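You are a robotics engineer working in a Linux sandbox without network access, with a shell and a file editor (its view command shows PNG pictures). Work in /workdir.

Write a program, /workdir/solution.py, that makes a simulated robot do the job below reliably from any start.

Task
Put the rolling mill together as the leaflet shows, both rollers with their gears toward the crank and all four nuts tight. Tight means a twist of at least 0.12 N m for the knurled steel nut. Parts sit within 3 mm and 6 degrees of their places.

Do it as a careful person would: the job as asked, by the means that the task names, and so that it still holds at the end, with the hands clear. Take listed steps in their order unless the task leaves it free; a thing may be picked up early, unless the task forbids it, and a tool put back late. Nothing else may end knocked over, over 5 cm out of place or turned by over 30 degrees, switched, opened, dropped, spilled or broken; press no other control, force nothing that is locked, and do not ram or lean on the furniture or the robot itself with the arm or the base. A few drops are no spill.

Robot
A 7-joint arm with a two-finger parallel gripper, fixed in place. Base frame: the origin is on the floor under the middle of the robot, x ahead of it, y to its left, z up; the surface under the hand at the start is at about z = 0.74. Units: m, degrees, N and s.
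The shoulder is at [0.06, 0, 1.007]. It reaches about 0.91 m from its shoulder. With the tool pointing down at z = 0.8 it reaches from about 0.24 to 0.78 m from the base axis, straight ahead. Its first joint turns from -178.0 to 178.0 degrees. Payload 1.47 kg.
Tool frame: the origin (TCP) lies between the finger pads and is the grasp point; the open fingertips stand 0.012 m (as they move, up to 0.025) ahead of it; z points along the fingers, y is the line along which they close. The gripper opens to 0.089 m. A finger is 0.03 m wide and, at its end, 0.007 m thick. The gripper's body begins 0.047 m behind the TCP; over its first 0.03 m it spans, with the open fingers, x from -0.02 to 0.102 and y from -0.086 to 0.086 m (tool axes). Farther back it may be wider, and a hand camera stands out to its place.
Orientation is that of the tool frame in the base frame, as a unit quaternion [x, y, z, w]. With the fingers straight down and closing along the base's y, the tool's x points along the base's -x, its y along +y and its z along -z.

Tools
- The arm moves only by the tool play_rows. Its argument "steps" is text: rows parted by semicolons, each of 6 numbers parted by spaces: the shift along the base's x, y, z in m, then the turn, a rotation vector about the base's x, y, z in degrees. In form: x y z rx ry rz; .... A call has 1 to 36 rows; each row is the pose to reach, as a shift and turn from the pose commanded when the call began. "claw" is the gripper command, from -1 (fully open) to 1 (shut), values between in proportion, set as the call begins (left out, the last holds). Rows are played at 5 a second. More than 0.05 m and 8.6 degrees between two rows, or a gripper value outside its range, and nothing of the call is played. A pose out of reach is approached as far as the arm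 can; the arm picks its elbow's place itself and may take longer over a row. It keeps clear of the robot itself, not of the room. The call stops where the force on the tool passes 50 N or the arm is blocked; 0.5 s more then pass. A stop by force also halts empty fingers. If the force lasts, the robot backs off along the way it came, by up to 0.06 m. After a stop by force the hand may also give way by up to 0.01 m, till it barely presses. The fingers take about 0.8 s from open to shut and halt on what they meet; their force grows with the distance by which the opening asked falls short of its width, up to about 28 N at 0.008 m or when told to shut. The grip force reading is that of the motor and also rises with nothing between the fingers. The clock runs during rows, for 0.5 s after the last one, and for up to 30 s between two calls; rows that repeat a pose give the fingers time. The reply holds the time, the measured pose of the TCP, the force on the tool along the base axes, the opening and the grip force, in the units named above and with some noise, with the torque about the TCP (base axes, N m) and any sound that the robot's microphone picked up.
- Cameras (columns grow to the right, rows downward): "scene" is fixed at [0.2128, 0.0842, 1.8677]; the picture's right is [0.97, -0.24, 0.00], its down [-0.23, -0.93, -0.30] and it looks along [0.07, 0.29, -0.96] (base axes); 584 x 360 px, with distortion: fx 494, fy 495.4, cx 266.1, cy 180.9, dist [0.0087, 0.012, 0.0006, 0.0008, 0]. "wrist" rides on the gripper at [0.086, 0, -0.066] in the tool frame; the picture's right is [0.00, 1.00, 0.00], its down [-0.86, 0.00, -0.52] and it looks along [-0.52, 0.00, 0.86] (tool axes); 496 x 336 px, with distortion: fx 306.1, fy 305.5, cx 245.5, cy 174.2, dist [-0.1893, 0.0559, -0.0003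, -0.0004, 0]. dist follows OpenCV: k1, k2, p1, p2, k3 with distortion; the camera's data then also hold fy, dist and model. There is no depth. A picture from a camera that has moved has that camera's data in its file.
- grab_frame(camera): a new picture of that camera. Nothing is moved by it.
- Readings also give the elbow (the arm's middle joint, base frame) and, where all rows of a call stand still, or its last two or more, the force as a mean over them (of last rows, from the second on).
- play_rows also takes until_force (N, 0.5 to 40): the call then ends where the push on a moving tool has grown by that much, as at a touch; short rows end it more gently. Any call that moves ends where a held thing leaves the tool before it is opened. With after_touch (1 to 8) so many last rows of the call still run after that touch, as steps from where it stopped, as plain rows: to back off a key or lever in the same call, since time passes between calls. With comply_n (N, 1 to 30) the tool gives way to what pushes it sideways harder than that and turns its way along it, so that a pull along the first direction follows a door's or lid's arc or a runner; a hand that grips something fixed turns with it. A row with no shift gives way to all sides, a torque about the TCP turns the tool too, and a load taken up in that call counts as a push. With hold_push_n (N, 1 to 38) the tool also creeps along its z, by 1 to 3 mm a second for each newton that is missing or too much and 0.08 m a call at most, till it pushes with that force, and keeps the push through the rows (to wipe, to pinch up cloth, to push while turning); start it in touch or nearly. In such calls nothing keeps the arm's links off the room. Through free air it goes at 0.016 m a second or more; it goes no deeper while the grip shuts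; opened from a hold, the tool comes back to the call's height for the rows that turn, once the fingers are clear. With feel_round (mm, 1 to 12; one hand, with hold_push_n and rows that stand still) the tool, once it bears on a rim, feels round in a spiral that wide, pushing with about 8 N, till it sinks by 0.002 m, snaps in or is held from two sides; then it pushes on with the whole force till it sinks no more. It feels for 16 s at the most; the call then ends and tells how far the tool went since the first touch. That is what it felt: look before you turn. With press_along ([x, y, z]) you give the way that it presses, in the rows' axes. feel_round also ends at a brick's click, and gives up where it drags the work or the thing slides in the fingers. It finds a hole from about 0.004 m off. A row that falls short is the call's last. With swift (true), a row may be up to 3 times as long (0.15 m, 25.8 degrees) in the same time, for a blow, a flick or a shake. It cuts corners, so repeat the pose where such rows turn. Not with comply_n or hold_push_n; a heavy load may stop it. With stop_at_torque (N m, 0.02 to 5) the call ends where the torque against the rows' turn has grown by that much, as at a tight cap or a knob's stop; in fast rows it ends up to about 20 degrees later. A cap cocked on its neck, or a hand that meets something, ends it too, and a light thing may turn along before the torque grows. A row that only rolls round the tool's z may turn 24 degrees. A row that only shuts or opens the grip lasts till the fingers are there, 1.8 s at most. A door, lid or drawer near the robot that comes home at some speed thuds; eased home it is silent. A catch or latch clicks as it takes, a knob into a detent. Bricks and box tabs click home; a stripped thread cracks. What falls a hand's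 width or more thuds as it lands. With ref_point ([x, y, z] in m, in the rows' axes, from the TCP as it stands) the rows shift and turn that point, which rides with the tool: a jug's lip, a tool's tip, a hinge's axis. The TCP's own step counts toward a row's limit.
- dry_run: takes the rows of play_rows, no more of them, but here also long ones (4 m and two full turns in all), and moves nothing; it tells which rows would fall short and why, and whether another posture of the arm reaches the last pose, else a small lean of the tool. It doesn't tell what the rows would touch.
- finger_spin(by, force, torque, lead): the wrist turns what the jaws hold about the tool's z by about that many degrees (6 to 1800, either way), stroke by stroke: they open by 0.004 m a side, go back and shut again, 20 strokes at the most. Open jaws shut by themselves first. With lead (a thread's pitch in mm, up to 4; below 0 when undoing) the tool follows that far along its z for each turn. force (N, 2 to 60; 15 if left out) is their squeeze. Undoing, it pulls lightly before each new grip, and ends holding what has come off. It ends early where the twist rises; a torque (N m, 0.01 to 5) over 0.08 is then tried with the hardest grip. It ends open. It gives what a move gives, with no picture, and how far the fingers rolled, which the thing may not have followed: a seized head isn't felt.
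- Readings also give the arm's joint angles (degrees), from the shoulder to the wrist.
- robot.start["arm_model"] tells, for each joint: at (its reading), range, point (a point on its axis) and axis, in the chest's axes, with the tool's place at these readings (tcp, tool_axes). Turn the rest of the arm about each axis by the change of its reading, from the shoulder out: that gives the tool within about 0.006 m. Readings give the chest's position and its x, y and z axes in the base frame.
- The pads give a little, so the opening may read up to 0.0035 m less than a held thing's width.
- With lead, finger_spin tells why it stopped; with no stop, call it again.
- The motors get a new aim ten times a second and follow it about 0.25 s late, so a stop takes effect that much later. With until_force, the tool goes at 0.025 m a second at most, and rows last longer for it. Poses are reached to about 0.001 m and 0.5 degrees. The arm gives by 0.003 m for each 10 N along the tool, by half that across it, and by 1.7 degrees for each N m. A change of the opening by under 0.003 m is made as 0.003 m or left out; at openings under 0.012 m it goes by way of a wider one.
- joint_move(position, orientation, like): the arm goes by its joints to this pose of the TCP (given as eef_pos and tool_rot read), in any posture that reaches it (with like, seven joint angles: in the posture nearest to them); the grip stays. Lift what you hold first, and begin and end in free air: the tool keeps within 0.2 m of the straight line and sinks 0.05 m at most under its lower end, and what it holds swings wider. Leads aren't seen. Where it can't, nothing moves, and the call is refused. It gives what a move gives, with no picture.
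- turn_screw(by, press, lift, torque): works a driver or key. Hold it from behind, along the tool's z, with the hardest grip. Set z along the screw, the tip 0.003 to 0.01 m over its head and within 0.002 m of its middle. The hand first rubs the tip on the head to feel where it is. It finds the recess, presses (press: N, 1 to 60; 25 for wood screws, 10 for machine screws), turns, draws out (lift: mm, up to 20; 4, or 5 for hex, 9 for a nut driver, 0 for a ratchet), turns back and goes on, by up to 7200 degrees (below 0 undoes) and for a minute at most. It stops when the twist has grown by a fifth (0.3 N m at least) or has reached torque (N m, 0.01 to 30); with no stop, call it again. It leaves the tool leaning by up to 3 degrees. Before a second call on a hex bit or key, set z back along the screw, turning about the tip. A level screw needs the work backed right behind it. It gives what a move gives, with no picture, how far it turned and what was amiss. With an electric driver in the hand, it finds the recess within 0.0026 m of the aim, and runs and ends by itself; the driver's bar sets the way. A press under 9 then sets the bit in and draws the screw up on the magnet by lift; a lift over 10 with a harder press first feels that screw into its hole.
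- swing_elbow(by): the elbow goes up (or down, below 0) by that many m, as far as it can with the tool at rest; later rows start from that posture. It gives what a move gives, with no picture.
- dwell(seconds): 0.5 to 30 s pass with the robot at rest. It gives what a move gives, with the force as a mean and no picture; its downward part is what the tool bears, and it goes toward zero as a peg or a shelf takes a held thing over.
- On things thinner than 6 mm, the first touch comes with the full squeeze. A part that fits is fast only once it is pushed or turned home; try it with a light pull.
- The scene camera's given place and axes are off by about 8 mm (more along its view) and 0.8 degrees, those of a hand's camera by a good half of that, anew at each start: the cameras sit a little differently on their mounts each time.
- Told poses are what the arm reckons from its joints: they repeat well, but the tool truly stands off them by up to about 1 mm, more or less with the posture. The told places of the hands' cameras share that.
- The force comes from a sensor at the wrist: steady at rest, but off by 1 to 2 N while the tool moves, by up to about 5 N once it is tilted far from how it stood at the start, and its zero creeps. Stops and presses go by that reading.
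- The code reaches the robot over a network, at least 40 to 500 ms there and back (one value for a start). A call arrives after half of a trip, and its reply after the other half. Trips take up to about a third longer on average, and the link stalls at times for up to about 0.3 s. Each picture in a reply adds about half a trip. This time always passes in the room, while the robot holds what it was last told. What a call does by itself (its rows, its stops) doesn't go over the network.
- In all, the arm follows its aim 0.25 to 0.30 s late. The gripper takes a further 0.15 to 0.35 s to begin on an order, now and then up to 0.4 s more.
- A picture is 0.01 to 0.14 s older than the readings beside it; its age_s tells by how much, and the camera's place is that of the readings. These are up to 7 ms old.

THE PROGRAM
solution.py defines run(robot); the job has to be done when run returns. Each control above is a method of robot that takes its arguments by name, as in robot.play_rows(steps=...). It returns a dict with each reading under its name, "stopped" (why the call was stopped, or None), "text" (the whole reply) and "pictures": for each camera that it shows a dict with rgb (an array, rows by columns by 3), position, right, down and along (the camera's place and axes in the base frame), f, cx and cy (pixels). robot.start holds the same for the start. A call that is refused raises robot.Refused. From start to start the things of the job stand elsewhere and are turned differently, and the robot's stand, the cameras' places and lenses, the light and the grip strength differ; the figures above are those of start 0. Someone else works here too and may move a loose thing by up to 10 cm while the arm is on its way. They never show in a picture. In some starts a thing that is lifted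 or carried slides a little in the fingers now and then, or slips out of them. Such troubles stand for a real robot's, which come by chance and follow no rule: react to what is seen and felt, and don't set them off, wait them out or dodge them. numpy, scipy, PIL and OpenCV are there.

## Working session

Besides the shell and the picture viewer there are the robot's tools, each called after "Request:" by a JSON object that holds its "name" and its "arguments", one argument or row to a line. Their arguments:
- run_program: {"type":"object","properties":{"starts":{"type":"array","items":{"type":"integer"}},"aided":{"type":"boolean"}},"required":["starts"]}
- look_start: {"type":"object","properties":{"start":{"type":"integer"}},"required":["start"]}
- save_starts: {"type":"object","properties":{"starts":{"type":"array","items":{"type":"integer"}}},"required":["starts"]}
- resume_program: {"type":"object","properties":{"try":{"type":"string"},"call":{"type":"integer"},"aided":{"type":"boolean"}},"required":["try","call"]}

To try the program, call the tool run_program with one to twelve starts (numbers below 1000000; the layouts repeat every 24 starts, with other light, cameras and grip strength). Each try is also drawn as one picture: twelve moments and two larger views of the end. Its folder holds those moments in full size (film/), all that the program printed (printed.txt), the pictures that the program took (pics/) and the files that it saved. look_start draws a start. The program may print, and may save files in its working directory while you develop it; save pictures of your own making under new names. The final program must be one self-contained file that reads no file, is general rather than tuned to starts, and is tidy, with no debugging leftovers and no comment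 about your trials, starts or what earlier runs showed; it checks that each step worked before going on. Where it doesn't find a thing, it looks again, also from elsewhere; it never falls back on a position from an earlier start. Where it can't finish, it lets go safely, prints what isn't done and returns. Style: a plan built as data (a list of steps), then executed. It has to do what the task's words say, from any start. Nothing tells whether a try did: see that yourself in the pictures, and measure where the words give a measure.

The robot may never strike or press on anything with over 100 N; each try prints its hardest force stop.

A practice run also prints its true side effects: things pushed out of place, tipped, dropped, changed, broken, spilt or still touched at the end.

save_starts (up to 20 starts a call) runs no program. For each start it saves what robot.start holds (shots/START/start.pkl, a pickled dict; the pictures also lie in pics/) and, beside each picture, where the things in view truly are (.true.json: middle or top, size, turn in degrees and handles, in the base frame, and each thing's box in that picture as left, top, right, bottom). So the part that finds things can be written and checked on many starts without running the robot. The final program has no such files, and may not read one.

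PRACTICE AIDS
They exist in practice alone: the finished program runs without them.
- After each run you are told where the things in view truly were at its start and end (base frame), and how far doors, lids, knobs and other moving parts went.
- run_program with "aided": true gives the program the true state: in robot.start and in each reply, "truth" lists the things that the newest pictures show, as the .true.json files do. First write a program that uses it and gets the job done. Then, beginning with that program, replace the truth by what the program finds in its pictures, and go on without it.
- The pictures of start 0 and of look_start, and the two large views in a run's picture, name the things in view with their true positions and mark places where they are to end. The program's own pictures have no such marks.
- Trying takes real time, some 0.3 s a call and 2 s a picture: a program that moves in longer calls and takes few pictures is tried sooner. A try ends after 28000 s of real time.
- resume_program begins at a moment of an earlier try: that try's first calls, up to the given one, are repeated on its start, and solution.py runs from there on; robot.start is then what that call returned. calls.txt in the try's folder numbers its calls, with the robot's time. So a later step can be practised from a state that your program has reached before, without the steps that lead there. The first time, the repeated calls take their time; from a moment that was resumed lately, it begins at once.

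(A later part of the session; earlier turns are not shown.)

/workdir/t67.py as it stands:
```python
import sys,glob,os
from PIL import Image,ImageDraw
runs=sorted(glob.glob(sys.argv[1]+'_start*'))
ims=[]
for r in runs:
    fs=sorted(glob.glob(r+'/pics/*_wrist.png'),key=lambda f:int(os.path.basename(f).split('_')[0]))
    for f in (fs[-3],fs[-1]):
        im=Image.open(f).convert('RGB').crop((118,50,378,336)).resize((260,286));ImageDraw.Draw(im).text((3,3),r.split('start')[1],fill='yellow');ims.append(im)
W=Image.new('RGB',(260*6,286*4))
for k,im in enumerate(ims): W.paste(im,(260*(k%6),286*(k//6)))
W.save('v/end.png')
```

View /workdir/v/end.png

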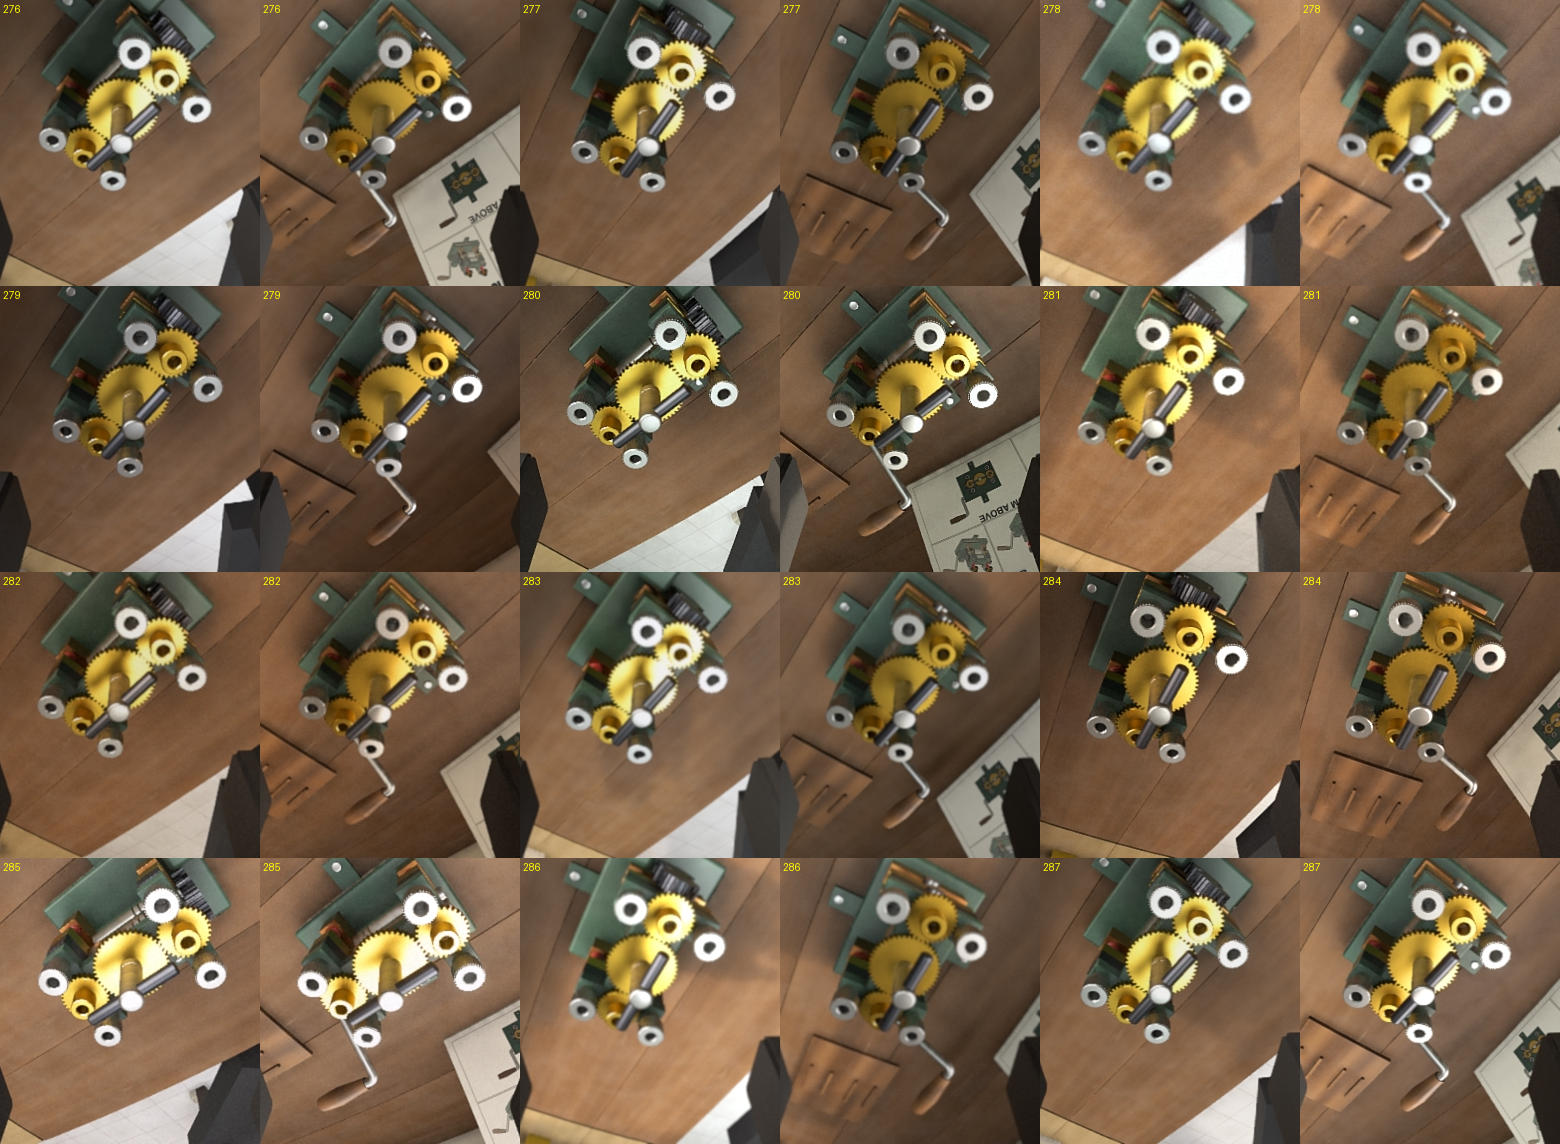

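Request:
{"name": "run_program", "arguments": {
  "starts": [288,289,290,291,292,293,294,295,296,297,298,299]
}}

```text
start 288: the program ran to its end; ended at 3539 s after 1406 calls; force stops 0; side effects: none; picture: runs/039_start288/film.png
truly, at the start (base frame, m): tall bronze bearing middle [0.004, 0.476, 0.753], turned 43.0 degrees; low brass bearing middle [0.286, 0.698, 0.748], turned -160.0 degrees; dark bearing cap middle [0.08, 0.607, 0.749], turned -3.0 degrees; tall bronze bearing middle [0.087, 0.487, 0.753], turned 13.0 degrees; low brass bearing middle [0.168, 0.445, 0.748], turned -36.0 degrees; dark bearing cap middle [0.31, 0.562, 0.749], turned -145.0 degrees; steel roller middle [0.626, 0.166, 0.765], turned 43.0 degrees; steel roller middle [0.678, 0.218, 0.765], turned 43.0 degrees; red spring middle [0.413, 0.551, 0.75], turned 142.0 degrees; red spring middle [0.351, 0.584, 0.75], turned -27.0 degrees; red spring middle [0.343, 0.446, 0.75], turned 171.0 degrees; red spring middle [0.353, 0.257, 0.75], turned 60.0 degrees; green top bridge middle [0.194, 0.344, 0.752], turned 133.0 degrees; small brass gear middle [0.7, 0.353, 0.752], turned -141.0 degrees; small brass gear middle [0.544, 0.296, 0.752], turned 156.0 degrees; large gear with handle middle [0.654, 0.018, 0.766], turned -149.0 degrees
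truly, at the end (base frame, m): tall bronze bearing middle [0.447, 0.355, 0.778], turned -45.0 degrees; low brass bearing middle [0.447, 0.355, 0.819], turned 135.0 degrees; dark bearing cap middle [0.447, 0.355, 0.836], turned -44.0 degrees; tall bronze bearing middle [0.383, 0.419, 0.778], turned -45.0 degrees; low brass bearing middle [0.383, 0.419, 0.819], turned -45.0 degrees; dark bearing cap middle [0.384, 0.419, 0.836], turned 136.0 degrees; steel roller middle [0.419, 0.383, 0.827], turned -141.0 degrees; steel roller middle [0.419, 0.384, 0.791], turned -136.0 degrees; red spring middle [0.426, 0.334, 0.801], turned -22.0 degrees; green top bridge middle [0.415, 0.387, 0.857], turned 136.0 degrees; small brass gear middle [0.447, 0.356, 0.869], turned -138.0 degrees; small brass gear middle [0.383, 0.419, 0.869], turned -129.0 degrees; large gear with handle middle [0.415, 0.387, 0.883], turned -45.0 degrees; knurled steel nut middle [0.426, 0.334, 0.871], turned 179.0 degrees; knurled steel nut middle [0.362, 0.397, 0.871], turned 59.0 degrees; knurled steel nut middle [0.404, 0.44, 0.871], turned -15.0 degrees
Trying to screw on a nut: the arm was stopped: stopped in row 8: the held thing left the tool; the commanded pose is now the measured one.
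Trying to screw on a nut: the nut does not go down to its seat.
The rolling mill is together.

start 289: the program ran to its end; ended at 2670 s after 1103 calls; force stops 0; side effects: none; picture: runs/039_start289/film.png
truly, at the start (base frame, m): tall bronze bearing middle [0.126, 0.39, 0.753], turned 24.0 degrees; low brass bearing middle [0.304, 0.303, 0.748], turned -53.0 degrees; dark bearing cap middle [0.088, 0.501, 0.749], turned 2.0 degrees; tall bronze bearing middle [0.419, 0.479, 0.753], turned 37.0 degrees; low brass bearing middle [0.505, 0.495, 0.748], turned -140.0 degrees; dark bearing cap middle [0.189, 0.441, 0.749], turned -177.0 degrees; steel roller middle [0.696, 0.096, 0.765], turned 43.0 degrees; steel roller middle [0.749, 0.148, 0.765], turned 43.0 degrees; red spring middle [0.384, 0.353, 0.75], turned 39.0 degrees; red spring middle [0.302, 0.377, 0.75], turned 140.0 degrees; red spring middle [0.437, 0.389, 0.75], turned 102.0 degrees; red spring middle [0.221, 0.31, 0.75], turned -44.0 degrees; green top bridge middle [0.385, 0.162, 0.752], turned -132.0 degrees; small brass gear middle [0.627, 0.339, 0.752], turned -64.0 degrees; small brass gear middle [0.511, 0.195, 0.752], turned 172.0 degrees; large gear with handle middle [0.52, 0.047, 0.766], turned -180.0 degrees
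truly, at the end (base frame, m): tall bronze bearing middle [0.518, 0.285, 0.778], turned -45.0 degrees; low brass bearing middle [0.518, 0.284, 0.819], turned -45.0 degrees; dark bearing cap middle [0.518, 0.284, 0.836], turned -45.0 degrees; tall bronze bearing middle [0.454, 0.349, 0.778], turned -45.0 degrees; low brass bearing middle [0.454, 0.349, 0.819], turned 135.0 degrees; dark bearing cap middle [0.455, 0.348, 0.836], turned 135.0 degrees; steel roller middle [0.489, 0.313, 0.827], turned -140.0 degrees; steel roller middle [0.49, 0.313, 0.791], turned -136.0 degrees; red spring middle [0.497, 0.263, 0.801], turned -60.0 degrees; green top bridge middle [0.487, 0.316, 0.857], turned 135.0 degrees; small brass gear middle [0.455, 0.348, 0.869], turned -139.0 degrees; small brass gear middle [0.519, 0.284, 0.869], turned -37.0 degrees; large gear with handle middle [0.487, 0.316, 0.883], turned 135.0 degrees; knurled steel nut middle [0.539, 0.306, 0.871], turned 133.0 degrees; knurled steel nut middle [0.433, 0.327, 0.871], turned 171.0 degrees; knurled steel nut middle [0.475, 0.369, 0.871], turned 119.0 degrees
The rolling mill is together.

start 290: the program ran to its end; ended at 2946 s after 1407 calls; force stops 0; side effects: none; picture: runs/039_start290/film.png
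truly, at the start (base frame, m): tall bronze bearing middle [0.438, 0.517, 0.753], turned -163.0 degrees; low brass bearing middle [0.207, 0.512, 0.748], turned -39.0 degrees; dark bearing cap middle [0.243, 0.374, 0.749], turned -4.0 degrees; tall bronze bearing middle [0.508, 0.445, 0.753], turned -97.0 degrees; low brass bearing middle [0.394, 0.424, 0.748], turned 23.0 degrees; dark bearing cap middle [0.354, 0.629, 0.749], turned -22.0 degrees; steel roller middle [0.696, 0.096, 0.765], turned 43.0 degrees; steel roller middle [0.749, 0.148, 0.765], turned 43.0 degrees; red spring middle [0.269, 0.504, 0.75], turned -168.0 degrees; red spring middle [0.354, 0.359, 0.75], turned 71.0 degrees; red spring middle [0.34, 0.47, 0.75], turned -158.0 degrees; red spring middle [0.618, 0.339, 0.75], turned 76.0 degrees; green top bridge middle [0.364, 0.176, 0.752], turned -32.0 degrees; small brass gear middle [0.873, 0.281, 0.752], turned 131.0 degrees; small brass gear middle [0.591, 0.266, 0.752], turned -14.0 degrees; large gear with handle middle [0.513, 0.105, 0.766], turned -161.0 degrees
truly, at the end (base frame, m): tall bronze bearing middle [0.518, 0.285, 0.778], turned 135.0 degrees; low brass bearing middle [0.518, 0.285, 0.819], turned -45.0 degrees; dark bearing cap middle [0.455, 0.348, 0.836], turned -45.0 degrees; tall bronze bearing middle [0.454, 0.349, 0.778], turned -45.0 degrees; low brass bearing middle [0.454, 0.349, 0.819], turned -45.0 degrees; dark bearing cap middle [0.518, 0.285, 0.836], turned -45.0 degrees; steel roller middle [0.49, 0.313, 0.827], turned -138.0 degrees; steel roller middle [0.49, 0.313, 0.791], turned -136.0 degrees; red spring middle [0.496, 0.263, 0.801], turned -179.0 degrees; green top bridge middle [0.487, 0.316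, 0.857], turned -45.0 degrees; small brass gear middle [0.519, 0.284, 0.869], turned 161.0 degrees; small brass gear middle [0.455, 0.348, 0.869], turned 91.0 degrees; large gear with handle middle [0.487, 0.316, 0.883], turned 135.0 degrees; knurled steel nut middle [0.496, 0.263, 0.871], turned 31.0 degrees; knurled steel nut middle [0.475, 0.369, 0.871], turned 135.0 degrees; knurled steel nut middle [0.433, 0.327, 0.871], turned 45.0 degrees
Trying to fit the bridge: the bridge does not go down to its seat.
Trying to fit the bridge: the arm was stopped: stopped in row 5: the held thing left the tool; the commanded pose is now the measured one.
Trying to screw on a nut: the nut does not go down to its seat.
The rolling mill is together.

start 291: the program ran to its end; ended at 2986 s after 1205 calls; force stops 0; side effects: none; picture: runs/039_start291/film.png
truly, at the start (base frame, m): tall bronze bearing middle [0.536, 0.261, 0.753], turned -119.0 degrees; low brass bearing middle [0.509, 0.149, 0.748], turned 79.0 degrees; dark bearing cap middle [0.603, 0.145, 0.749], turned -147.0 degrees; tall bronze bearing middle [0.433, 0.286, 0.753], turned -143.0 degrees; low brass bearing middle [0.365, 0.21, 0.748], turned -175.0 degrees; dark bearing cap middle [0.407, 0.116, 0.749], turned -96.0 degrees; steel roller middle [0.51, -0.375, 0.765], turned -2.0 degrees; steel roller middle [0.584, -0.375, 0.765], turned -2.0 degrees; red spring middle [0.653, 0.057, 0.75], turned 1.0 degrees; red spring middle [0.428, 0.168, 0.75], turned 14.0 degrees; red spring middle [0.545, 0.012, 0.75], turned -118.0 degrees; red spring middle [0.539, 0.094, 0.75], turned 38.0 degrees; green top bridge middle [0.404, -0.003, 0.752], turned -64.0 degrees;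 small brass gear middle [0.417, -0.355, 0.752], turned -143.0 degrees; small brass gear middle [0.464, -0.22, 0.752], turned 23.0 degrees; large gear with handle middle [0.342, -0.187, 0.766], turned -126.0 degrees
truly, at the end (base frame, m): tall bronze bearing middle [0.517, -0.024, 0.778], turned -90.0 degrees; low brass bearing middle [0.516, -0.024, 0.819], turned 90.0 degrees; dark bearing cap middle [0.516, -0.025, 0.836], turned -90.0 degrees; tall bronze bearing middle [0.516, -0.115, 0.778], turned 90.0 degrees; low brass bearing middle [0.516, -0.115, 0.819], turned 90.0 degrees; dark bearing cap middle [0.516, -0.115, 0.836], turned -90.0 degrees; steel roller middle [0.517, -0.075, 0.791], turned 178.0 degrees; steel roller middle [0.516, -0.075, 0.827], turned 178.0 degrees; red spring middle [0.487, -0.024, 0.801], turned -16.0 degrees; red spring middle [0.486, -0.115, 0.801], turned -16.0 degrees; green top bridge middle [0.516, -0.07, 0.857], turned -90.0 degrees; small brass gear middle [0.517, -0.115, 0.869], turned -112.0 degrees; small brass gear middle [0.516, -0.024, 0.869], turned 38.0 degrees; large gear with handle middle [0.517, -0.07, 0.883], turned 90.0 degrees; knurled steel nut middle [0.547, -0.025, 0.871], turned 48.0 degrees; knurled steel nut middle [0.487, -0.025, 0.871], turned 9.0 degrees
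Trying to fit a low bearing: the jaws did not get the low bearing.
The rolling mill is together.

start 292: the program ran to its end; ended at 2744 s after 1182 calls; force stops 0; side effects: none; picture: runs/039_start292/film.png
truly, at the start (base frame, m): tall bronze bearing middle [0.612, 0.177, 0.753], turned -178.0 degrees; low brass bearing middle [0.449, 0.212, 0.748], turned -32.0 degrees; dark bearing cap middle [0.308, 0.252, 0.749], turned -87.0 degrees; tall bronze bearing middle [0.489, 0.04, 0.753], turned -63.0 degrees; low brass bearing middle [0.607, 0.101, 0.748], turned 87.0 degrees; dark bearing cap middle [0.613, -0.065, 0.749], turned 36.0 degrees; steel roller middle [0.51, -0.425, 0.765], turned -2.0 degrees; steel roller middle [0.584, -0.425, 0.765], turned -2.0 degrees; red spring middle [0.419, 0.107, 0.75], turned 177.0 degrees; red spring middle [0.306, 0.054, 0.75], turned -22.0 degrees; red spring middle [0.531, -0.032, 0.75], turned 82.0 degrees; red spring middle [0.427, -0.079, 0.75], turned -116.0 degrees; green top bridge middle [0.355, -0.074, 0.752], turned -91.0 degrees; small brass gear middle [0.376, -0.458, 0.752], turned -161.0 degrees; small brass gear middle [0.353, -0.223, 0.752], turned 41.0 degrees; large gear with handle middle [0.521, -0.255, 0.766], turned 78.0 degrees
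truly, at the end (base frame, m): tall bronze bearing middle [0.517, -0.165, 0.778], turned 90.0 degrees; low brass bearing middle [0.518, -0.165, 0.819], turned -90.0 degrees; dark bearing cap middle [0.518, -0.166, 0.836], turned -90.0 degrees; tall bronze bearing middle [0.517, -0.074, 0.778], turned -90.0 degrees; low brass bearing middle [0.518, -0.074, 0.819], turned 90.0 degrees; dark bearing cap middle [0.518, -0.075, 0.836], turned 90.0 degrees; steel roller middle [0.517, -0.125, 0.791], turned 177.0 degrees; steel roller middle [0.518, -0.125, 0.827], turned 178.0 degrees; red spring middle [0.487, -0.166, 0.801], turned -37.0 degrees; green top bridge middle [0.517, -0.12, 0.857], turned -90.0 degrees; small brass gear middle [0.518, -0.165, 0.869], turned -116.0 degrees; small brass gear middle [0.517, -0.075, 0.869], turned 69.0 degrees; large gear with handle middle [0.518, -0.12, 0.883], turned 91.0 degrees; knurled steel nut middle [0.487, -0.165, 0.871], turned -15.0 degrees; knurled steel nut middle [0.487, -0.075, 0.871], turned 15.0 degrees; knurled steel nut middle [0.547, -0.075, 0.871], turned 93.0 degrees
Trying to screw on a nut: the nut does not go down to its seat.
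The rolling mill is together.

start 293: the program ran to its end; ended at 2901 s after 1336 calls; force stops 0; side effects: none; picture: runs/039_start293/film.png
truly, at the start (base frame, m): tall bronze bearing middle [0.207, 0.47, 0.753], turned 173.0 degrees; low brass bearing middle [0.462, 0.477, 0.748], turned 16.0 degrees; dark bearing cap middle [0.143, 0.53, 0.749], turned 143.0 degrees; tall bronze bearing middle [0.28, 0.533, 0.753], turned -144.0 degrees; low brass bearing middle [0.379, 0.577, 0.748], turned 48.0 degrees; dark bearing cap middle [0.343, 0.424, 0.749], turned 89.0 degrees; steel roller middle [0.661, 0.131, 0.765], turned 43.0 degrees; steel roller middle [0.713, 0.183, 0.765], turned 43.0 degrees; red spring middle [0.366, 0.508, 0.75], turned 159.0 degrees; red spring middle [0.298, 0.662, 0.75], turned 48.0 degrees; red spring middle [0.266, 0.438, 0.75], turned -62.0 degrees; red spring middle [0.075, 0.496, 0.75], turned 177.0 degrees; green top bridge middle [0.279, 0.318, 0.752], turned -98.0 degrees; small brass gear middle [0.715, 0.0, 0.752], turned -58.0 degrees; small brass gear middle [0.527, 0.258, 0.752], turned 141.0 degrees; large gear with handle middle [0.457, 0.208, 0.766], turned 105.0 degrees
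truly, at the end (base frame, m): tall bronze bearing middle [0.418, 0.384, 0.778], turned 135.0 degrees; low brass bearing middle [0.418, 0.384, 0.819], turned -45.0 degrees; dark bearing cap middle [0.482, 0.32, 0.836], turned 135.0 degrees; tall bronze bearing middle [0.483, 0.32, 0.778], turned 135.0 degrees; low brass bearing middle [0.482, 0.319, 0.819], turned -45.0 degrees; dark bearing cap middle [0.418, 0.383, 0.836], turned -45.0 degrees; steel roller middle [0.454, 0.348, 0.791], turned -136.0 degrees; steel roller middle [0.454, 0.348, 0.827], turned -137.0 degrees; red spring middle [0.397, 0.363, 0.801], turned -29.0 degrees; red spring middle [0.461, 0.299, 0.801], turned 129.0 degrees; green top bridge middle [0.45, 0.353, 0.857], turned 135.0 degrees; small brass gear middle [0.482, 0.321, 0.869], turned -29.0 degrees; small brass gear middle [0.419, 0.384, 0.869], turned -129.0 degrees; large gear with handle middle [0.45, 0.352, 0.883], turned 134.0 degrees; knurled steel nut middle [0.461, 0.299, 0.871], turned -61.0 degrees; knurled steel nut middle [0.44, 0.405, 0.871], turned 105.0 degrees
Trying to fit the bridge: the arm was stopped: stopped in row 7: the held thing left the tool; the commanded pose is now the measured one.
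Trying to screw on a nut: the arm was stopped: stopped in row 5: the held thing left the tool; the commanded pose is now the measured one.
The rolling mill is together.

start 294: the program ran to its end; ended at 2660 s after 1096 calls; force stops 0; side effects: none; picture: runs/039_start294/film.png
truly, at the start (base frame, m): tall bronze bearing middle [0.323, 0.399, 0.753], turned 12.0 degrees; low brass bearing middle [0.482, 0.137, 0.748], turned 117.0 degrees; dark bearing cap middle [0.585, 0.364, 0.749], turned 174.0 degrees; tall bronze bearing middle [0.768, 0.401, 0.753], turned 108.0 degrees; low brass bearing middle [0.665, 0.245, 0.748], turned -104.0 degrees; dark bearing cap middle [0.512, 0.313, 0.749], turned -12.0 degrees; steel roller middle [0.56, -0.275, 0.765], turned -2.0 degrees; steel roller middle [0.634, -0.275, 0.765], turned -2.0 degrees; red spring middle [0.461, 0.193, 0.75], turned 139.0 degrees; red spring middle [0.569, 0.223, 0.75], turned 145.0 degrees; red spring middle [0.481, -0.031, 0.75], turned 142.0 degrees; red spring middle [0.359, 0.202, 0.75], turned -178.0 degrees; green top bridge middle [0.414, 0.329, 0.752], turned -106.0 degrees; small brass gear middle [0.824, -0.171, 0.752], turned 64.0 degrees; small brass gear middle [0.545, -0.101, 0.752], turned 134.0 degrees; large gear with handle middle [0.65, 0.15, 0.766], turned 171.0 degrees
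truly, at the end (base frame, m): tall bronze bearing middle [0.568, -0.015, 0.778], turned -90.0 degrees; low brass bearing middle [0.568, 0.076, 0.819], turned 90.0 degrees; dark bearing cap middle [0.567, -0.015, 0.836], turned 90.0 degrees; tall bronze bearing middle [0.568, 0.076, 0.778], turned -90.0 degrees; low brass bearing middle [0.568, -0.015, 0.819], turned -90.0 degrees; dark bearing cap middle [0.567, 0.075, 0.836], turned -90.0 degrees; steel roller middle [0.568, 0.025, 0.791], turned 179.0 degrees; steel roller middle [0.568, 0.025, 0.827], turned 175.0 degrees; red spring middle [0.538, -0.015, 0.801], turned 146.0 degrees; green top bridge middle [0.568, 0.03, 0.857], turned -90.0 degrees; small brass gear middle [0.568, -0.015, 0.869], turned -147.0 degrees; small brass gear middle [0.567, 0.075, 0.869], turned -165.0 degrees; large gear with handle middle [0.568, 0.03, 0.883], turned -90.0 degrees; knurled steel nut middle [0.597, -0.015, 0.871], turned -60.0 degrees; knurled steel nut middle [0.537, -0.015, 0.871], turned 135.0 degrees; knurled steel nut middle [0.597, 0.075, 0.871], turned 75.0 degrees
The rolling mill is together.

start 295: the program ran to its end; ended at 3095 s after 1430 calls; force stops 0; side effects: none; picture: runs/039_start295/film.png
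truly, at the start (base frame, m): tall bronze bearing middle [0.517, -0.327, 0.753], turned -115.0 degrees; low brass bearing middle [0.489, -0.159, 0.748], turned -147.0 degrees; dark bearing cap middle [0.634, -0.313, 0.749], turned 40.0 degrees; tall bronze bearing middle [0.455, -0.407, 0.753], turned -88.0 degrees; low brass bearing middle [0.44, -0.238, 0.748], turned -118.0 degrees; dark bearing cap middle [0.391, -0.347, 0.749], turned -26.0 degrees; steel roller middle [0.06, -0.661, 0.765], turned -47.0 degrees; steel roller middle [0.113, -0.713, 0.765], turned -47.0 degrees; red spring middle [0.536, -0.248, 0.75], turned -1.0 degrees; red spring middle [0.412, -0.118, 0.75], turned 165.0 degrees; red spring middle [0.314, -0.349, 0.75], turned -9.0 degrees; red spring middle [0.332, -0.146, 0.75], turned -7.0 degrees; green top bridge middle [0.249, -0.271, 0.752], turned -91.0 degrees; small brass gear middle [-0.05, -0.747, 0.752], turned -43.0 degrees; small brass gear middle [-0.14, -0.648, 0.752], turned 39.0 degrees; large gear with handle middle [0.15, -0.355, 0.766], turned -23.0 degrees
truly, at the end (base frame, m): tall bronze bearing middle [0.249, -0.483, 0.778], turned -135.0 degrees; low brass bearing middle [0.249, -0.483, 0.819], turned -135.0 degrees; dark bearing cap middle [0.249, -0.483, 0.836], turned 45.0 degrees; tall bronze bearing middle [0.313, -0.418, 0.778], turned -135.0 degrees; low brass bearing middle [0.314, -0.419, 0.819], turned 45.0 degrees; dark bearing cap middle [0.313, -0.419, 0.836], turned -135.0 degrees; steel roller middle [0.278, -0.454, 0.791], turned 134.0 degrees; steel roller middle [0.277, -0.455, 0.827], turned 132.0 degrees; red spring middle [0.228, -0.461, 0.801], turned 135.0 degrees; green top bridge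 middle [0.281, -0.451, 0.857], turned -135.0 degrees; small brass gear middle [0.313, -0.419, 0.869], turned 15.0 degrees; small brass gear middle [0.249, -0.484, 0.869], turned 84.0 degrees; large gear with handle middle [0.281, -0.452, 0.883], turned -138.0 degrees; knurled steel nut middle [0.27, -0.503, 0.871], turned 122.0 degrees; knurled steel nut middle [0.334, -0.44, 0.871], turned -11.0 degrees; knurled steel nut middle [0.228, -0.461, 0.871], turned -44.0 degrees
Trying to fit a tall bearing: the arm was stopped: stopped in row 7: the held thing left the tool; the commanded pose is now the measured one.
Trying to fit a low bearing: the low bearing does not go down to its seat.
The rolling mill is together.

start 296: the program ran to its end; ended at 3244 s after 1408 calls; force stops 0; side effects: none; picture: runs/039_start296/film.png
truly, at the start (base frame, m): tall bronze bearing middle [0.267, 0.509, 0.753], turned -1.0 degrees; low brass bearing middle [0.202, 0.416, 0.748], turned -129.0 degrees; dark bearing cap middle [0.221, 0.584, 0.749], turned 96.0 degrees; tall bronze bearing middle [0.547, 0.555, 0.753], turned 70.0 degrees; low brass bearing middle [0.372, 0.515, 0.748], turned 51.0 degrees; dark bearing cap middle [0.394, 0.67, 0.749], turned 142.0 degrees; steel roller middle [0.696, 0.237, 0.765], turned 43.0 degrees; steel roller middle [0.749, 0.289, 0.765], turned 43.0 degrees; red spring middle [0.452, 0.57, 0.75], turned 148.0 degrees; red spring middle [0.148, 0.65, 0.75], turned 97.0 degrees; red spring middle [0.296, 0.685, 0.75], turned -51.0 degrees; red spring middle [0.232, 0.703, 0.75], turned 98.0 degrees; green top bridge middle [0.36, 0.375, 0.752], turned -110.0 degrees; small brass gear middle [0.546,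 0.143, 0.752], turned 127.0 degrees; small brass gear middle [0.659, 0.062, 0.752], turned 51.0 degrees; large gear with handle middle [0.566, 0.347, 0.766], turned 78.0 degrees
truly, at the end (base frame, m): tall bronze bearing middle [0.518, 0.426, 0.778], turned -45.0 degrees; low brass bearing middle [0.518, 0.426, 0.819], turned 135.0 degrees; dark bearing cap middle [0.518, 0.426, 0.836], turned 136.0 degrees; tall bronze bearing middle [0.454, 0.49, 0.778], turned 135.0 degrees; low brass bearing middle [0.454, 0.49, 0.819], turned -45.0 degrees; dark bearing cap middle [0.454, 0.489, 0.836], turned 135.0 degrees; steel roller middle [0.49, 0.454, 0.827], turned -138.0 degrees; steel roller middle [0.489, 0.454, 0.791], turned -135.0 degrees; red spring middle [0.497, 0.405, 0.801], turned 70.0 degrees; green top bridge middle [0.485, 0.458, 0.857], turned -45.0 degrees; small brass gear middle [0.454, 0.489, 0.869], turned 157.0 degrees; small brass gear middle [0.517, 0.426, 0.869], turned 81.0 degrees; large gear with handle middle [0.486, 0.458, 0.883], turned 135.0 degrees; knurled steel nut middle [0.433, 0.468, 0.871], turned -166.0 degrees; knurled steel nut middle [0.539, 0.447, 0.871], turned 133.0 degrees; knurled steel nut middle [0.496, 0.404, 0.871], turned -38.0 degrees
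Trying to screw on a nut: the arm was stopped: stopped in row 5: the held thing left the tool; the commanded pose is now the measured one.
Trying to screw on a nut: the nut does not go down to its seat.
Trying to screw on a nut: the nut is not where it was.
Trying to screw on a nut: the arm was stopped: the held thing left the tool; the commanded pose is now the measured one.
The rolling mill is together.

start 297: the program ran to its end; ended at 3585 s after 1828 calls; force stops 0; side effects: ml nut on the floor; picture: runs/039_start297/film.png
truly, at the start (base frame, m): tall bronze bearing middle [0.086, 0.445, 0.753], turned -33.0 degrees; low brass bearing middle [0.355, 0.626, 0.748], turned 46.0 degrees; dark bearing cap middle [0.144, 0.346, 0.749], turned 46.0 degrees; tall bronze bearing middle [0.133, 0.551, 0.753], turned 84.0 degrees; low brass bearing middle [0.34, 0.524, 0.748], turned 0.0 degrees; dark bearing cap middle [0.251, 0.567, 0.749], turned 24.0 degrees; steel roller middle [0.696, 0.096, 0.765], turned 43.0 degrees; steel roller middle [0.749, 0.148, 0.765], turned 43.0 degrees; red spring middle [0.443, 0.518, 0.75], turned 158.0 degrees; red spring middle [0.52, 0.399, 0.75], turned 12.0 degrees; red spring middle [0.194, 0.278, 0.75], turned -45.0 degrees; red spring middle [0.412, 0.208, 0.75], turned 77.0 degrees; green top bridge middle [0.261, 0.362, 0.752], turned -66.0 degrees; small brass gear middle [0.743, -0.034, 0.752], turned -40.0 degrees; small brass gear middle [0.642, 0.017, 0.752], turned 4.0 degrees; large gear with handle middle [0.382, 0.268, 0.766], turned 39.0 degrees
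truly, at the end (base frame, m): tall bronze bearing middle [0.454, 0.349, 0.778], turned -45.0 degrees; dark bearing cap middle [0.518, 0.285, 0.836], turned -45.0 degrees; tall bronze bearing middle [0.518, 0.285, 0.778], turned 135.0 degrees; low brass bearing middle [0.454, 0.349, 0.819], turned -45.0 degrees; dark bearing cap middle [0.454, 0.349, 0.836], turned -45.0 degrees; steel roller middle [0.49, 0.313, 0.827], turned 89.0 degrees; steel roller middle [0.49, 0.313, 0.791], turned -136.0 degrees; red spring middle [0.433, 0.327, 0.801], turned 134.0 degrees; red spring middle [0.476, 0.37, 0.801], turned 26.0 degrees; green top bridge middle [0.486, 0.317, 0.857], turned 135.0 degrees; small brass gear middle [0.743, -0.034, 0.752], turned -40.0 degrees; small brass gear middle [0.642, 0.017, 0.752], turned 4.0 degrees; large gear with handle middle [0.382, 0.268, 0.766], turned 39.0 degrees; knurled steel nut middle [0.539, 0.306, 0.871], turned 105.0 degrees; knurled steel nut middle [0.433, 0.327, 0.871], turned -106.0 degrees; knurled steel nut middle [0.475, 0.369, 0.871], turned -15.0 degrees
Trying to screw on a nut: the arm was stopped: the held thing left the tool; the commanded pose is now the measured one.
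Trying to screw on a nut: there is no nut that the hand can bring to its place.
Trying to screw on a nut: there is no nut that the hand can bring to its place.
Trying to screw on a nut: there is no nut that the hand can bring to its place.
Trying to screw on a nut: there is no nut that the hand can bring to its place.
Trying to screw on a nut: there is no nut that the hand can bring to its place.
Trying to screw on a nut: there is no nut that the hand can bring to its place.
Trying to screw on a nut: there is no nut that the hand can bring to its place.
Not done: screw on a nut; fit a small gear; fit a small gear; fit the large gear.

start 298: the program ran to its end; ended at 2582 s after 1150 calls; force stops 0; side effects: none; picture: runs/039_start298/film.png
truly, at the start (base frame, m): tall bronze bearing middle [0.209, 0.384, 0.753], turned -122.0 degrees; low brass bearing middle [0.33, 0.582, 0.748], turned -76.0 degrees; dark bearing cap middle [0.325, 0.4, 0.749], turned -126.0 degrees; tall bronze bearing middle [0.498, 0.567, 0.753], turned 89.0 degrees; low brass bearing middle [0.222, 0.593, 0.748], turned -43.0 degrees; dark bearing cap middle [0.181, 0.745, 0.749], turned 176.0 degrees; steel roller middle [0.696, 0.237, 0.765], turned 43.0 degrees; steel roller middle [0.749, 0.289, 0.765], turned 43.0 degrees; red spring middle [0.206, 0.457, 0.75], turned -157.0 degrees; red spring middle [0.095, 0.551, 0.75], turned -26.0 degrees; red spring middle [0.368, 0.508, 0.75], turned 129.0 degrees; red spring middle [0.438, 0.518, 0.75], turned 85.0 degrees; green top bridge middle [0.457, 0.194, 0.752], turned 135.0 degrees; small brass gear middle [0.612, 0.41, 0.752], turned 135.0 degrees; small brass gear middle [0.493, 0.301, 0.752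], turned 114.0 degrees; large gear with handle middle [0.387, 0.444, 0.766], turned 54.0 degrees
truly, at the end (base frame, m): tall bronze bearing middle [0.518, 0.426, 0.778], turned 135.0 degrees; low brass bearing middle [0.453, 0.49, 0.819], turned -45.0 degrees; dark bearing cap middle [0.454, 0.49, 0.836], turned 135.0 degrees; tall bronze bearing middle [0.454, 0.49, 0.778], turned -45.0 degrees; low brass bearing middle [0.518, 0.426, 0.819], turned -45.0 degrees; dark bearing cap middle [0.517, 0.426, 0.836], turned 135.0 degrees; steel roller middle [0.489, 0.454, 0.827], turned -139.0 degrees; steel roller middle [0.49, 0.455, 0.791], turned -135.0 degrees; red spring middle [0.496, 0.405, 0.801], turned -66.0 degrees; green top bridge middle [0.485, 0.458, 0.857], turned -45.0 degrees; small brass gear middle [0.517, 0.426, 0.869], turned 75.0 degrees; small brass gear middle [0.454, 0.49, 0.869], turned 144.0 degrees; large gear with handle middle [0.486, 0.458, 0.883], turned 135.0 degrees; knurled steel nut middle [0.475, 0.511, 0.871], turned -45.0 degrees; knurled steel nut middle [0.496, 0.405, 0.871], turned -75.0 degrees; knurled steel nut middle [0.539, 0.447, 0.871], turned 135.0 degrees
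The rolling mill is together.

start 299: the program ran to its end; ended at 2946 s after 1188 calls; force stops 0; side effects: none; picture: runs/039_start299/film.png
truly, at the start (base frame, m): tall bronze bearing middle [0.723, 0.371, 0.753], turned 137.0 degrees; low brass bearing middle [0.554, 0.269, 0.748], turned -75.0 degrees; dark bearing cap middle [0.415, 0.24, 0.749], turned -61.0 degrees; tall bronze bearing middle [0.642, 0.251, 0.753], turned -148.0 degrees; low brass bearing middle [0.611, 0.132, 0.748], turned -43.0 degrees; dark bearing cap middle [0.486, 0.357, 0.749], turned -17.0 degrees; steel roller middle [0.51, -0.325, 0.765], turned -2.0 degrees; steel roller middle [0.584, -0.325, 0.765], turned -2.0 degrees; red spring middle [0.564, 0.218, 0.75], turned 7.0 degrees; red spring middle [0.335, -0.053, 0.75], turned 102.0 degrees; red spring middle [0.594, 0.07, 0.75], turned -172.0 degrees; red spring middle [0.547, 0.148, 0.75], turned 55.0 degrees; green top bridge middle [0.38, 0.125, 0.752], turned -141.0 degrees; small brass gear middle [0.616, -0.089, 0.752], turned -165.0 degrees; small brass gear middle [0.35, -0.253, 0.752], turned 13.0 degrees; large gear with handle middle [0.5, -0.152, 0.766], turned 110.0 degrees
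truly, at the end (base frame, m): tall bronze bearing middle [0.517, -0.065, 0.778], turned 90.0 degrees; low brass bearing middle [0.518, -0.065, 0.819], turned -90.0 degrees; dark bearing cap middle [0.518, 0.025, 0.836], turned -90.0 degrees; tall bronze bearing middle [0.517, 0.026, 0.778], turned -90.0 degrees; low brass bearing middle [0.518, 0.026, 0.819], turned -90.0 degrees; dark bearing cap middle [0.518, -0.065, 0.836], turned -90.0 degrees; steel roller middle [0.517, -0.025, 0.791], turned 179.0 degrees; steel roller middle [0.518, -0.025, 0.827], turned 166.0 degrees; red spring middle [0.487, -0.065, 0.801], turned -25.0 degrees; red spring middle [0.488, 0.025, 0.801], turned 116.0 degrees; red spring middle [0.548, 0.025, 0.801], turned 121.0 degrees; green top bridge middle [0.518, -0.02, 0.857], turned 90.0 degrees; small brass gear middle [0.518, 0.024, 0.869], turned 135.0 degrees; small brass gear middle [0.518, -0.065, 0.869], turned 43.0 degrees; large gear with handle middle [0.518, -0.02, 0.883], turned 90.0 degrees; knurled steel nut middle [0.487, 0.025, 0.871], turned 0.0 degrees
Trying to fit a low bearing: the arm was stopped: stopped in row 4: the held thing left the tool; the commanded pose is now the measured one.
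The rolling mill is together.
```

```bash
cd /workdir && md5sum solution.py final_v12.py; grep -n -i "left the tool\|thud" runs/039_start297/calls.txt | cut -c1-300 | head; head -3 runs/039_start297/calls.txt | cut -c1-300; wc -l runs/039_start297/calls.txt; python t67.py runs/039
```

```text
96348780e2dd2ffe43c98cd0e9099cef  solution.py
96348780e2dd2ffe43c98cd0e9099cef  final_v12.py
1 0.9 s joint_move
2 2.2 s dwell
3 2.3 s grab_frame
1828 runs/039_start297/calls.txt
```

View /workdir/runs/039_start297/film.png

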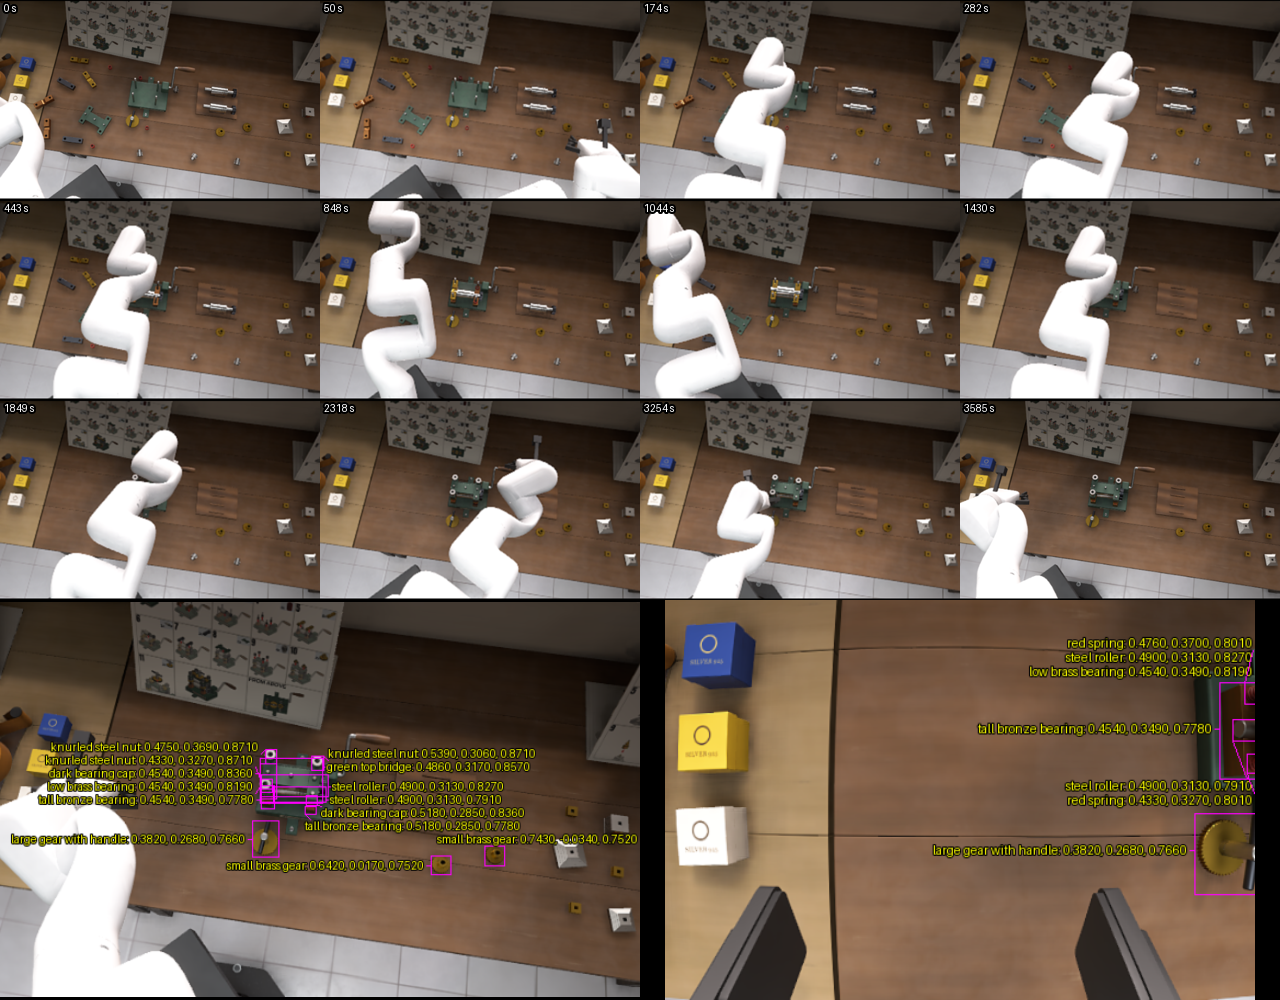

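View /workdir/v/end.png

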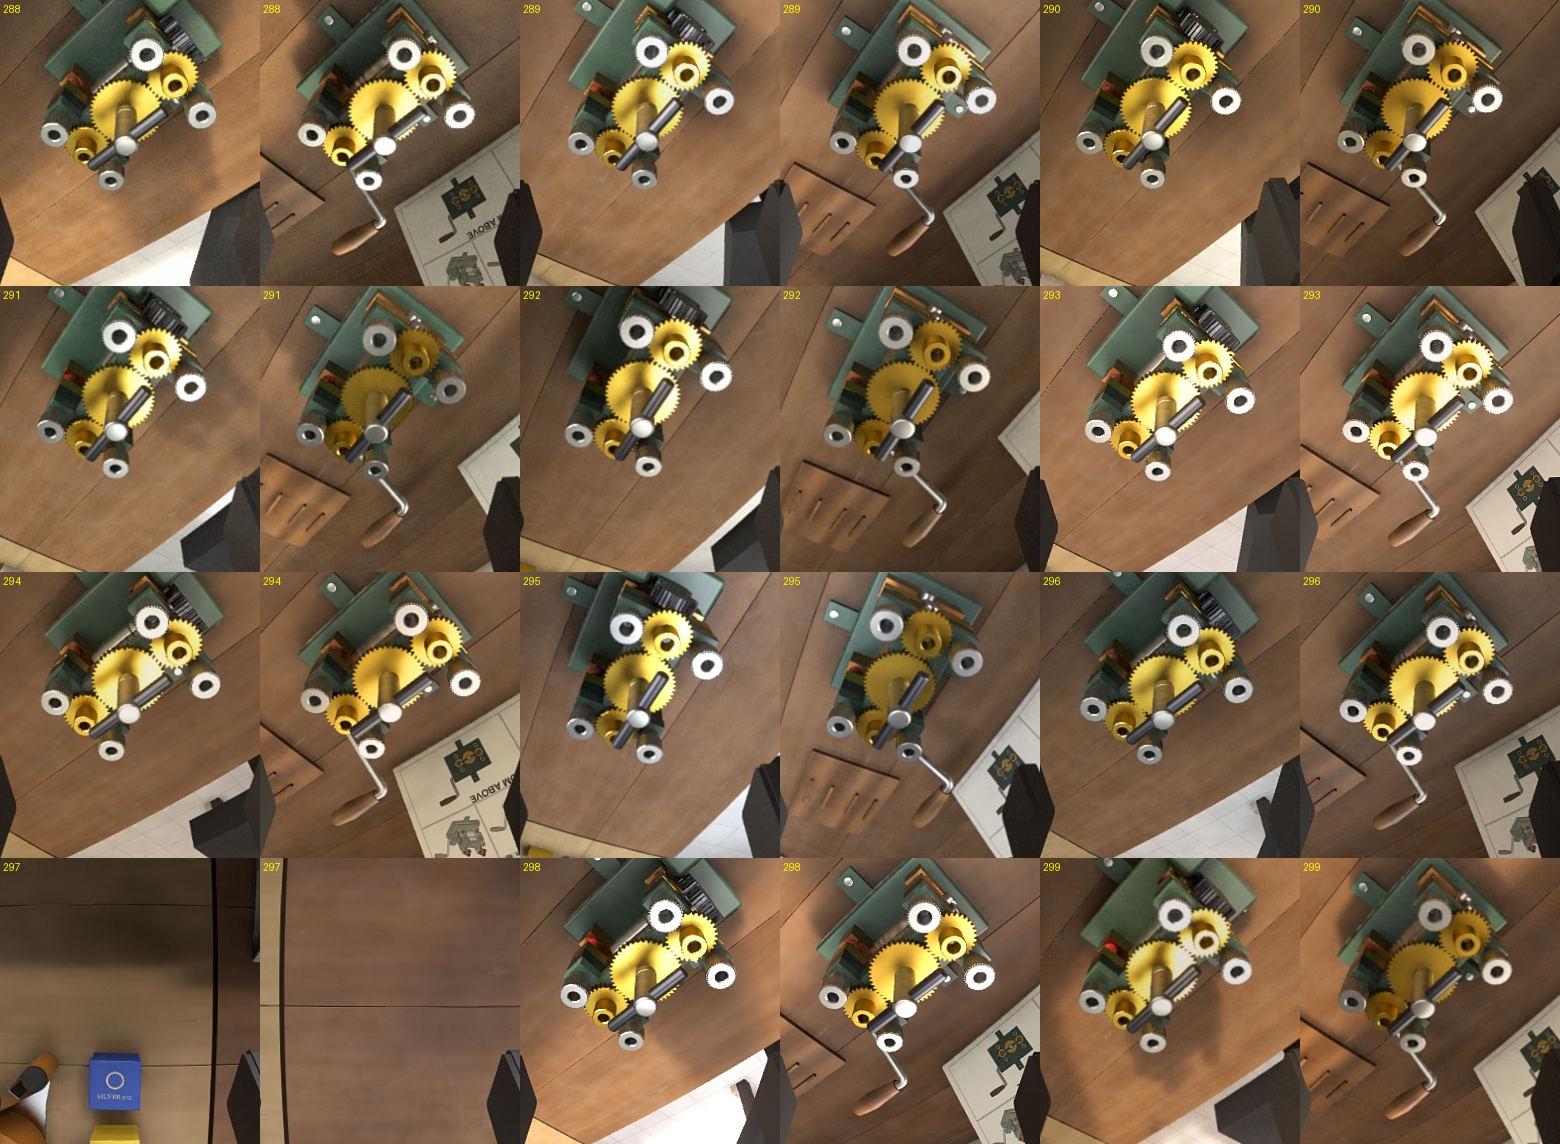

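```bash
cd /workdir && for d in runs/038_start* runs/039_start*; do p=$d/printed.txt; echo "${d##*start} same=$(cmp -s $d/solution.py solution.py && echo y || echo n) done=$(grep -c 'is together' $p) slips=$(grep -c 'left the tool\|slipped\|slid' $p) unseated=$(grep -c 'does not go down' $p) touched=$(grep -c 'in the way' $p) missed=$(grep -c 'not where it was\|did not get' $p)"; done | tee /tmp/tally.txt; python - <<'E'
import re
rows=[dict(re.findall(r'(\w+)=(\w+)',l)) for l in open('/tmp/tally.txt')]
ok=[r for r in rows if r['done']=='1']
print(len(rows),len(ok),'last ten',sum(r['done']=='1' for r in rows[-10:]),'same file',all(r['same']=='y' for r in rows))
for k in ('slips','unseated','touched','missed'): print(k,sum(int(r[k]) for r in ok),'in',sum(r[k]!='0' for r in ok))
E
grep -n "open(\|pickle\|truth" solution.py
```

```text
276 same=y done=1 slips=0 unseated=0 touched=0 missed=1
277 same=y done=1 slips=0 unseated=0 touched=1 missed=0
278 same=y done=1 slips=0 unseated=1 touched=0 missed=0
279 same=y done=1 slips=3 unseated=0 touched=0 missed=1
280 same=y done=1 slips=2 unseated=0 touched=1 missed=1
281 same=y done=1 slips=1 unseated=1 touched=0 missed=1
282 same=y done=1 slips=2 unseated=0 touched=0 missed=1
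283 same=y done=1 slips=0 unseated=0 touched=0 missed=1
284 same=y done=1 slips=0 unseated=0 touched=0 missed=0
285 same=y done=1 slips=0 unseated=0 touched=0 missed=0
286 same=y done=1 slips=0 unseated=0 touched=0 missed=1
287 same=y done=1 slips=0 unseated=3 touched=1 missed=0
288 same=y done=1 slips=1 unseated=1 touched=0 missed=0
289 same=y done=1 slips=0 unseated=0 touched=0 missed=0
290 same=y done=1 slips=1 unseated=2 touched=0 missed=0
291 same=y done=1 slips=0 unseated=0 touched=0 missed=1
292 same=y done=1 slips=0 unseated=1 touched=0 missed=0
293 same=y done=1 slips=2 unseated=0 touched=0 missed=0
294 same=y done=1 slips=0 unseated=0 touched=0 missed=0
295 same=y done=1 slips=1 unseated=1 touched=0 missed=0
296 same=y done=1 slips=2 unseated=1 touched=0 missed=1
297 same=y done=0 slips=1 unseated=0 touched=0 missed=0
298 same=y done=1 slips=0 unseated=0 touched=0 missed=0
299 same=y done=1 slips=1 unseated=0 touched=0 missed=0
24 23 last ten 9 same file True
slips 16 in 10
unseated 11 in 8
touched 3 in 3
missed 9 in 9
```

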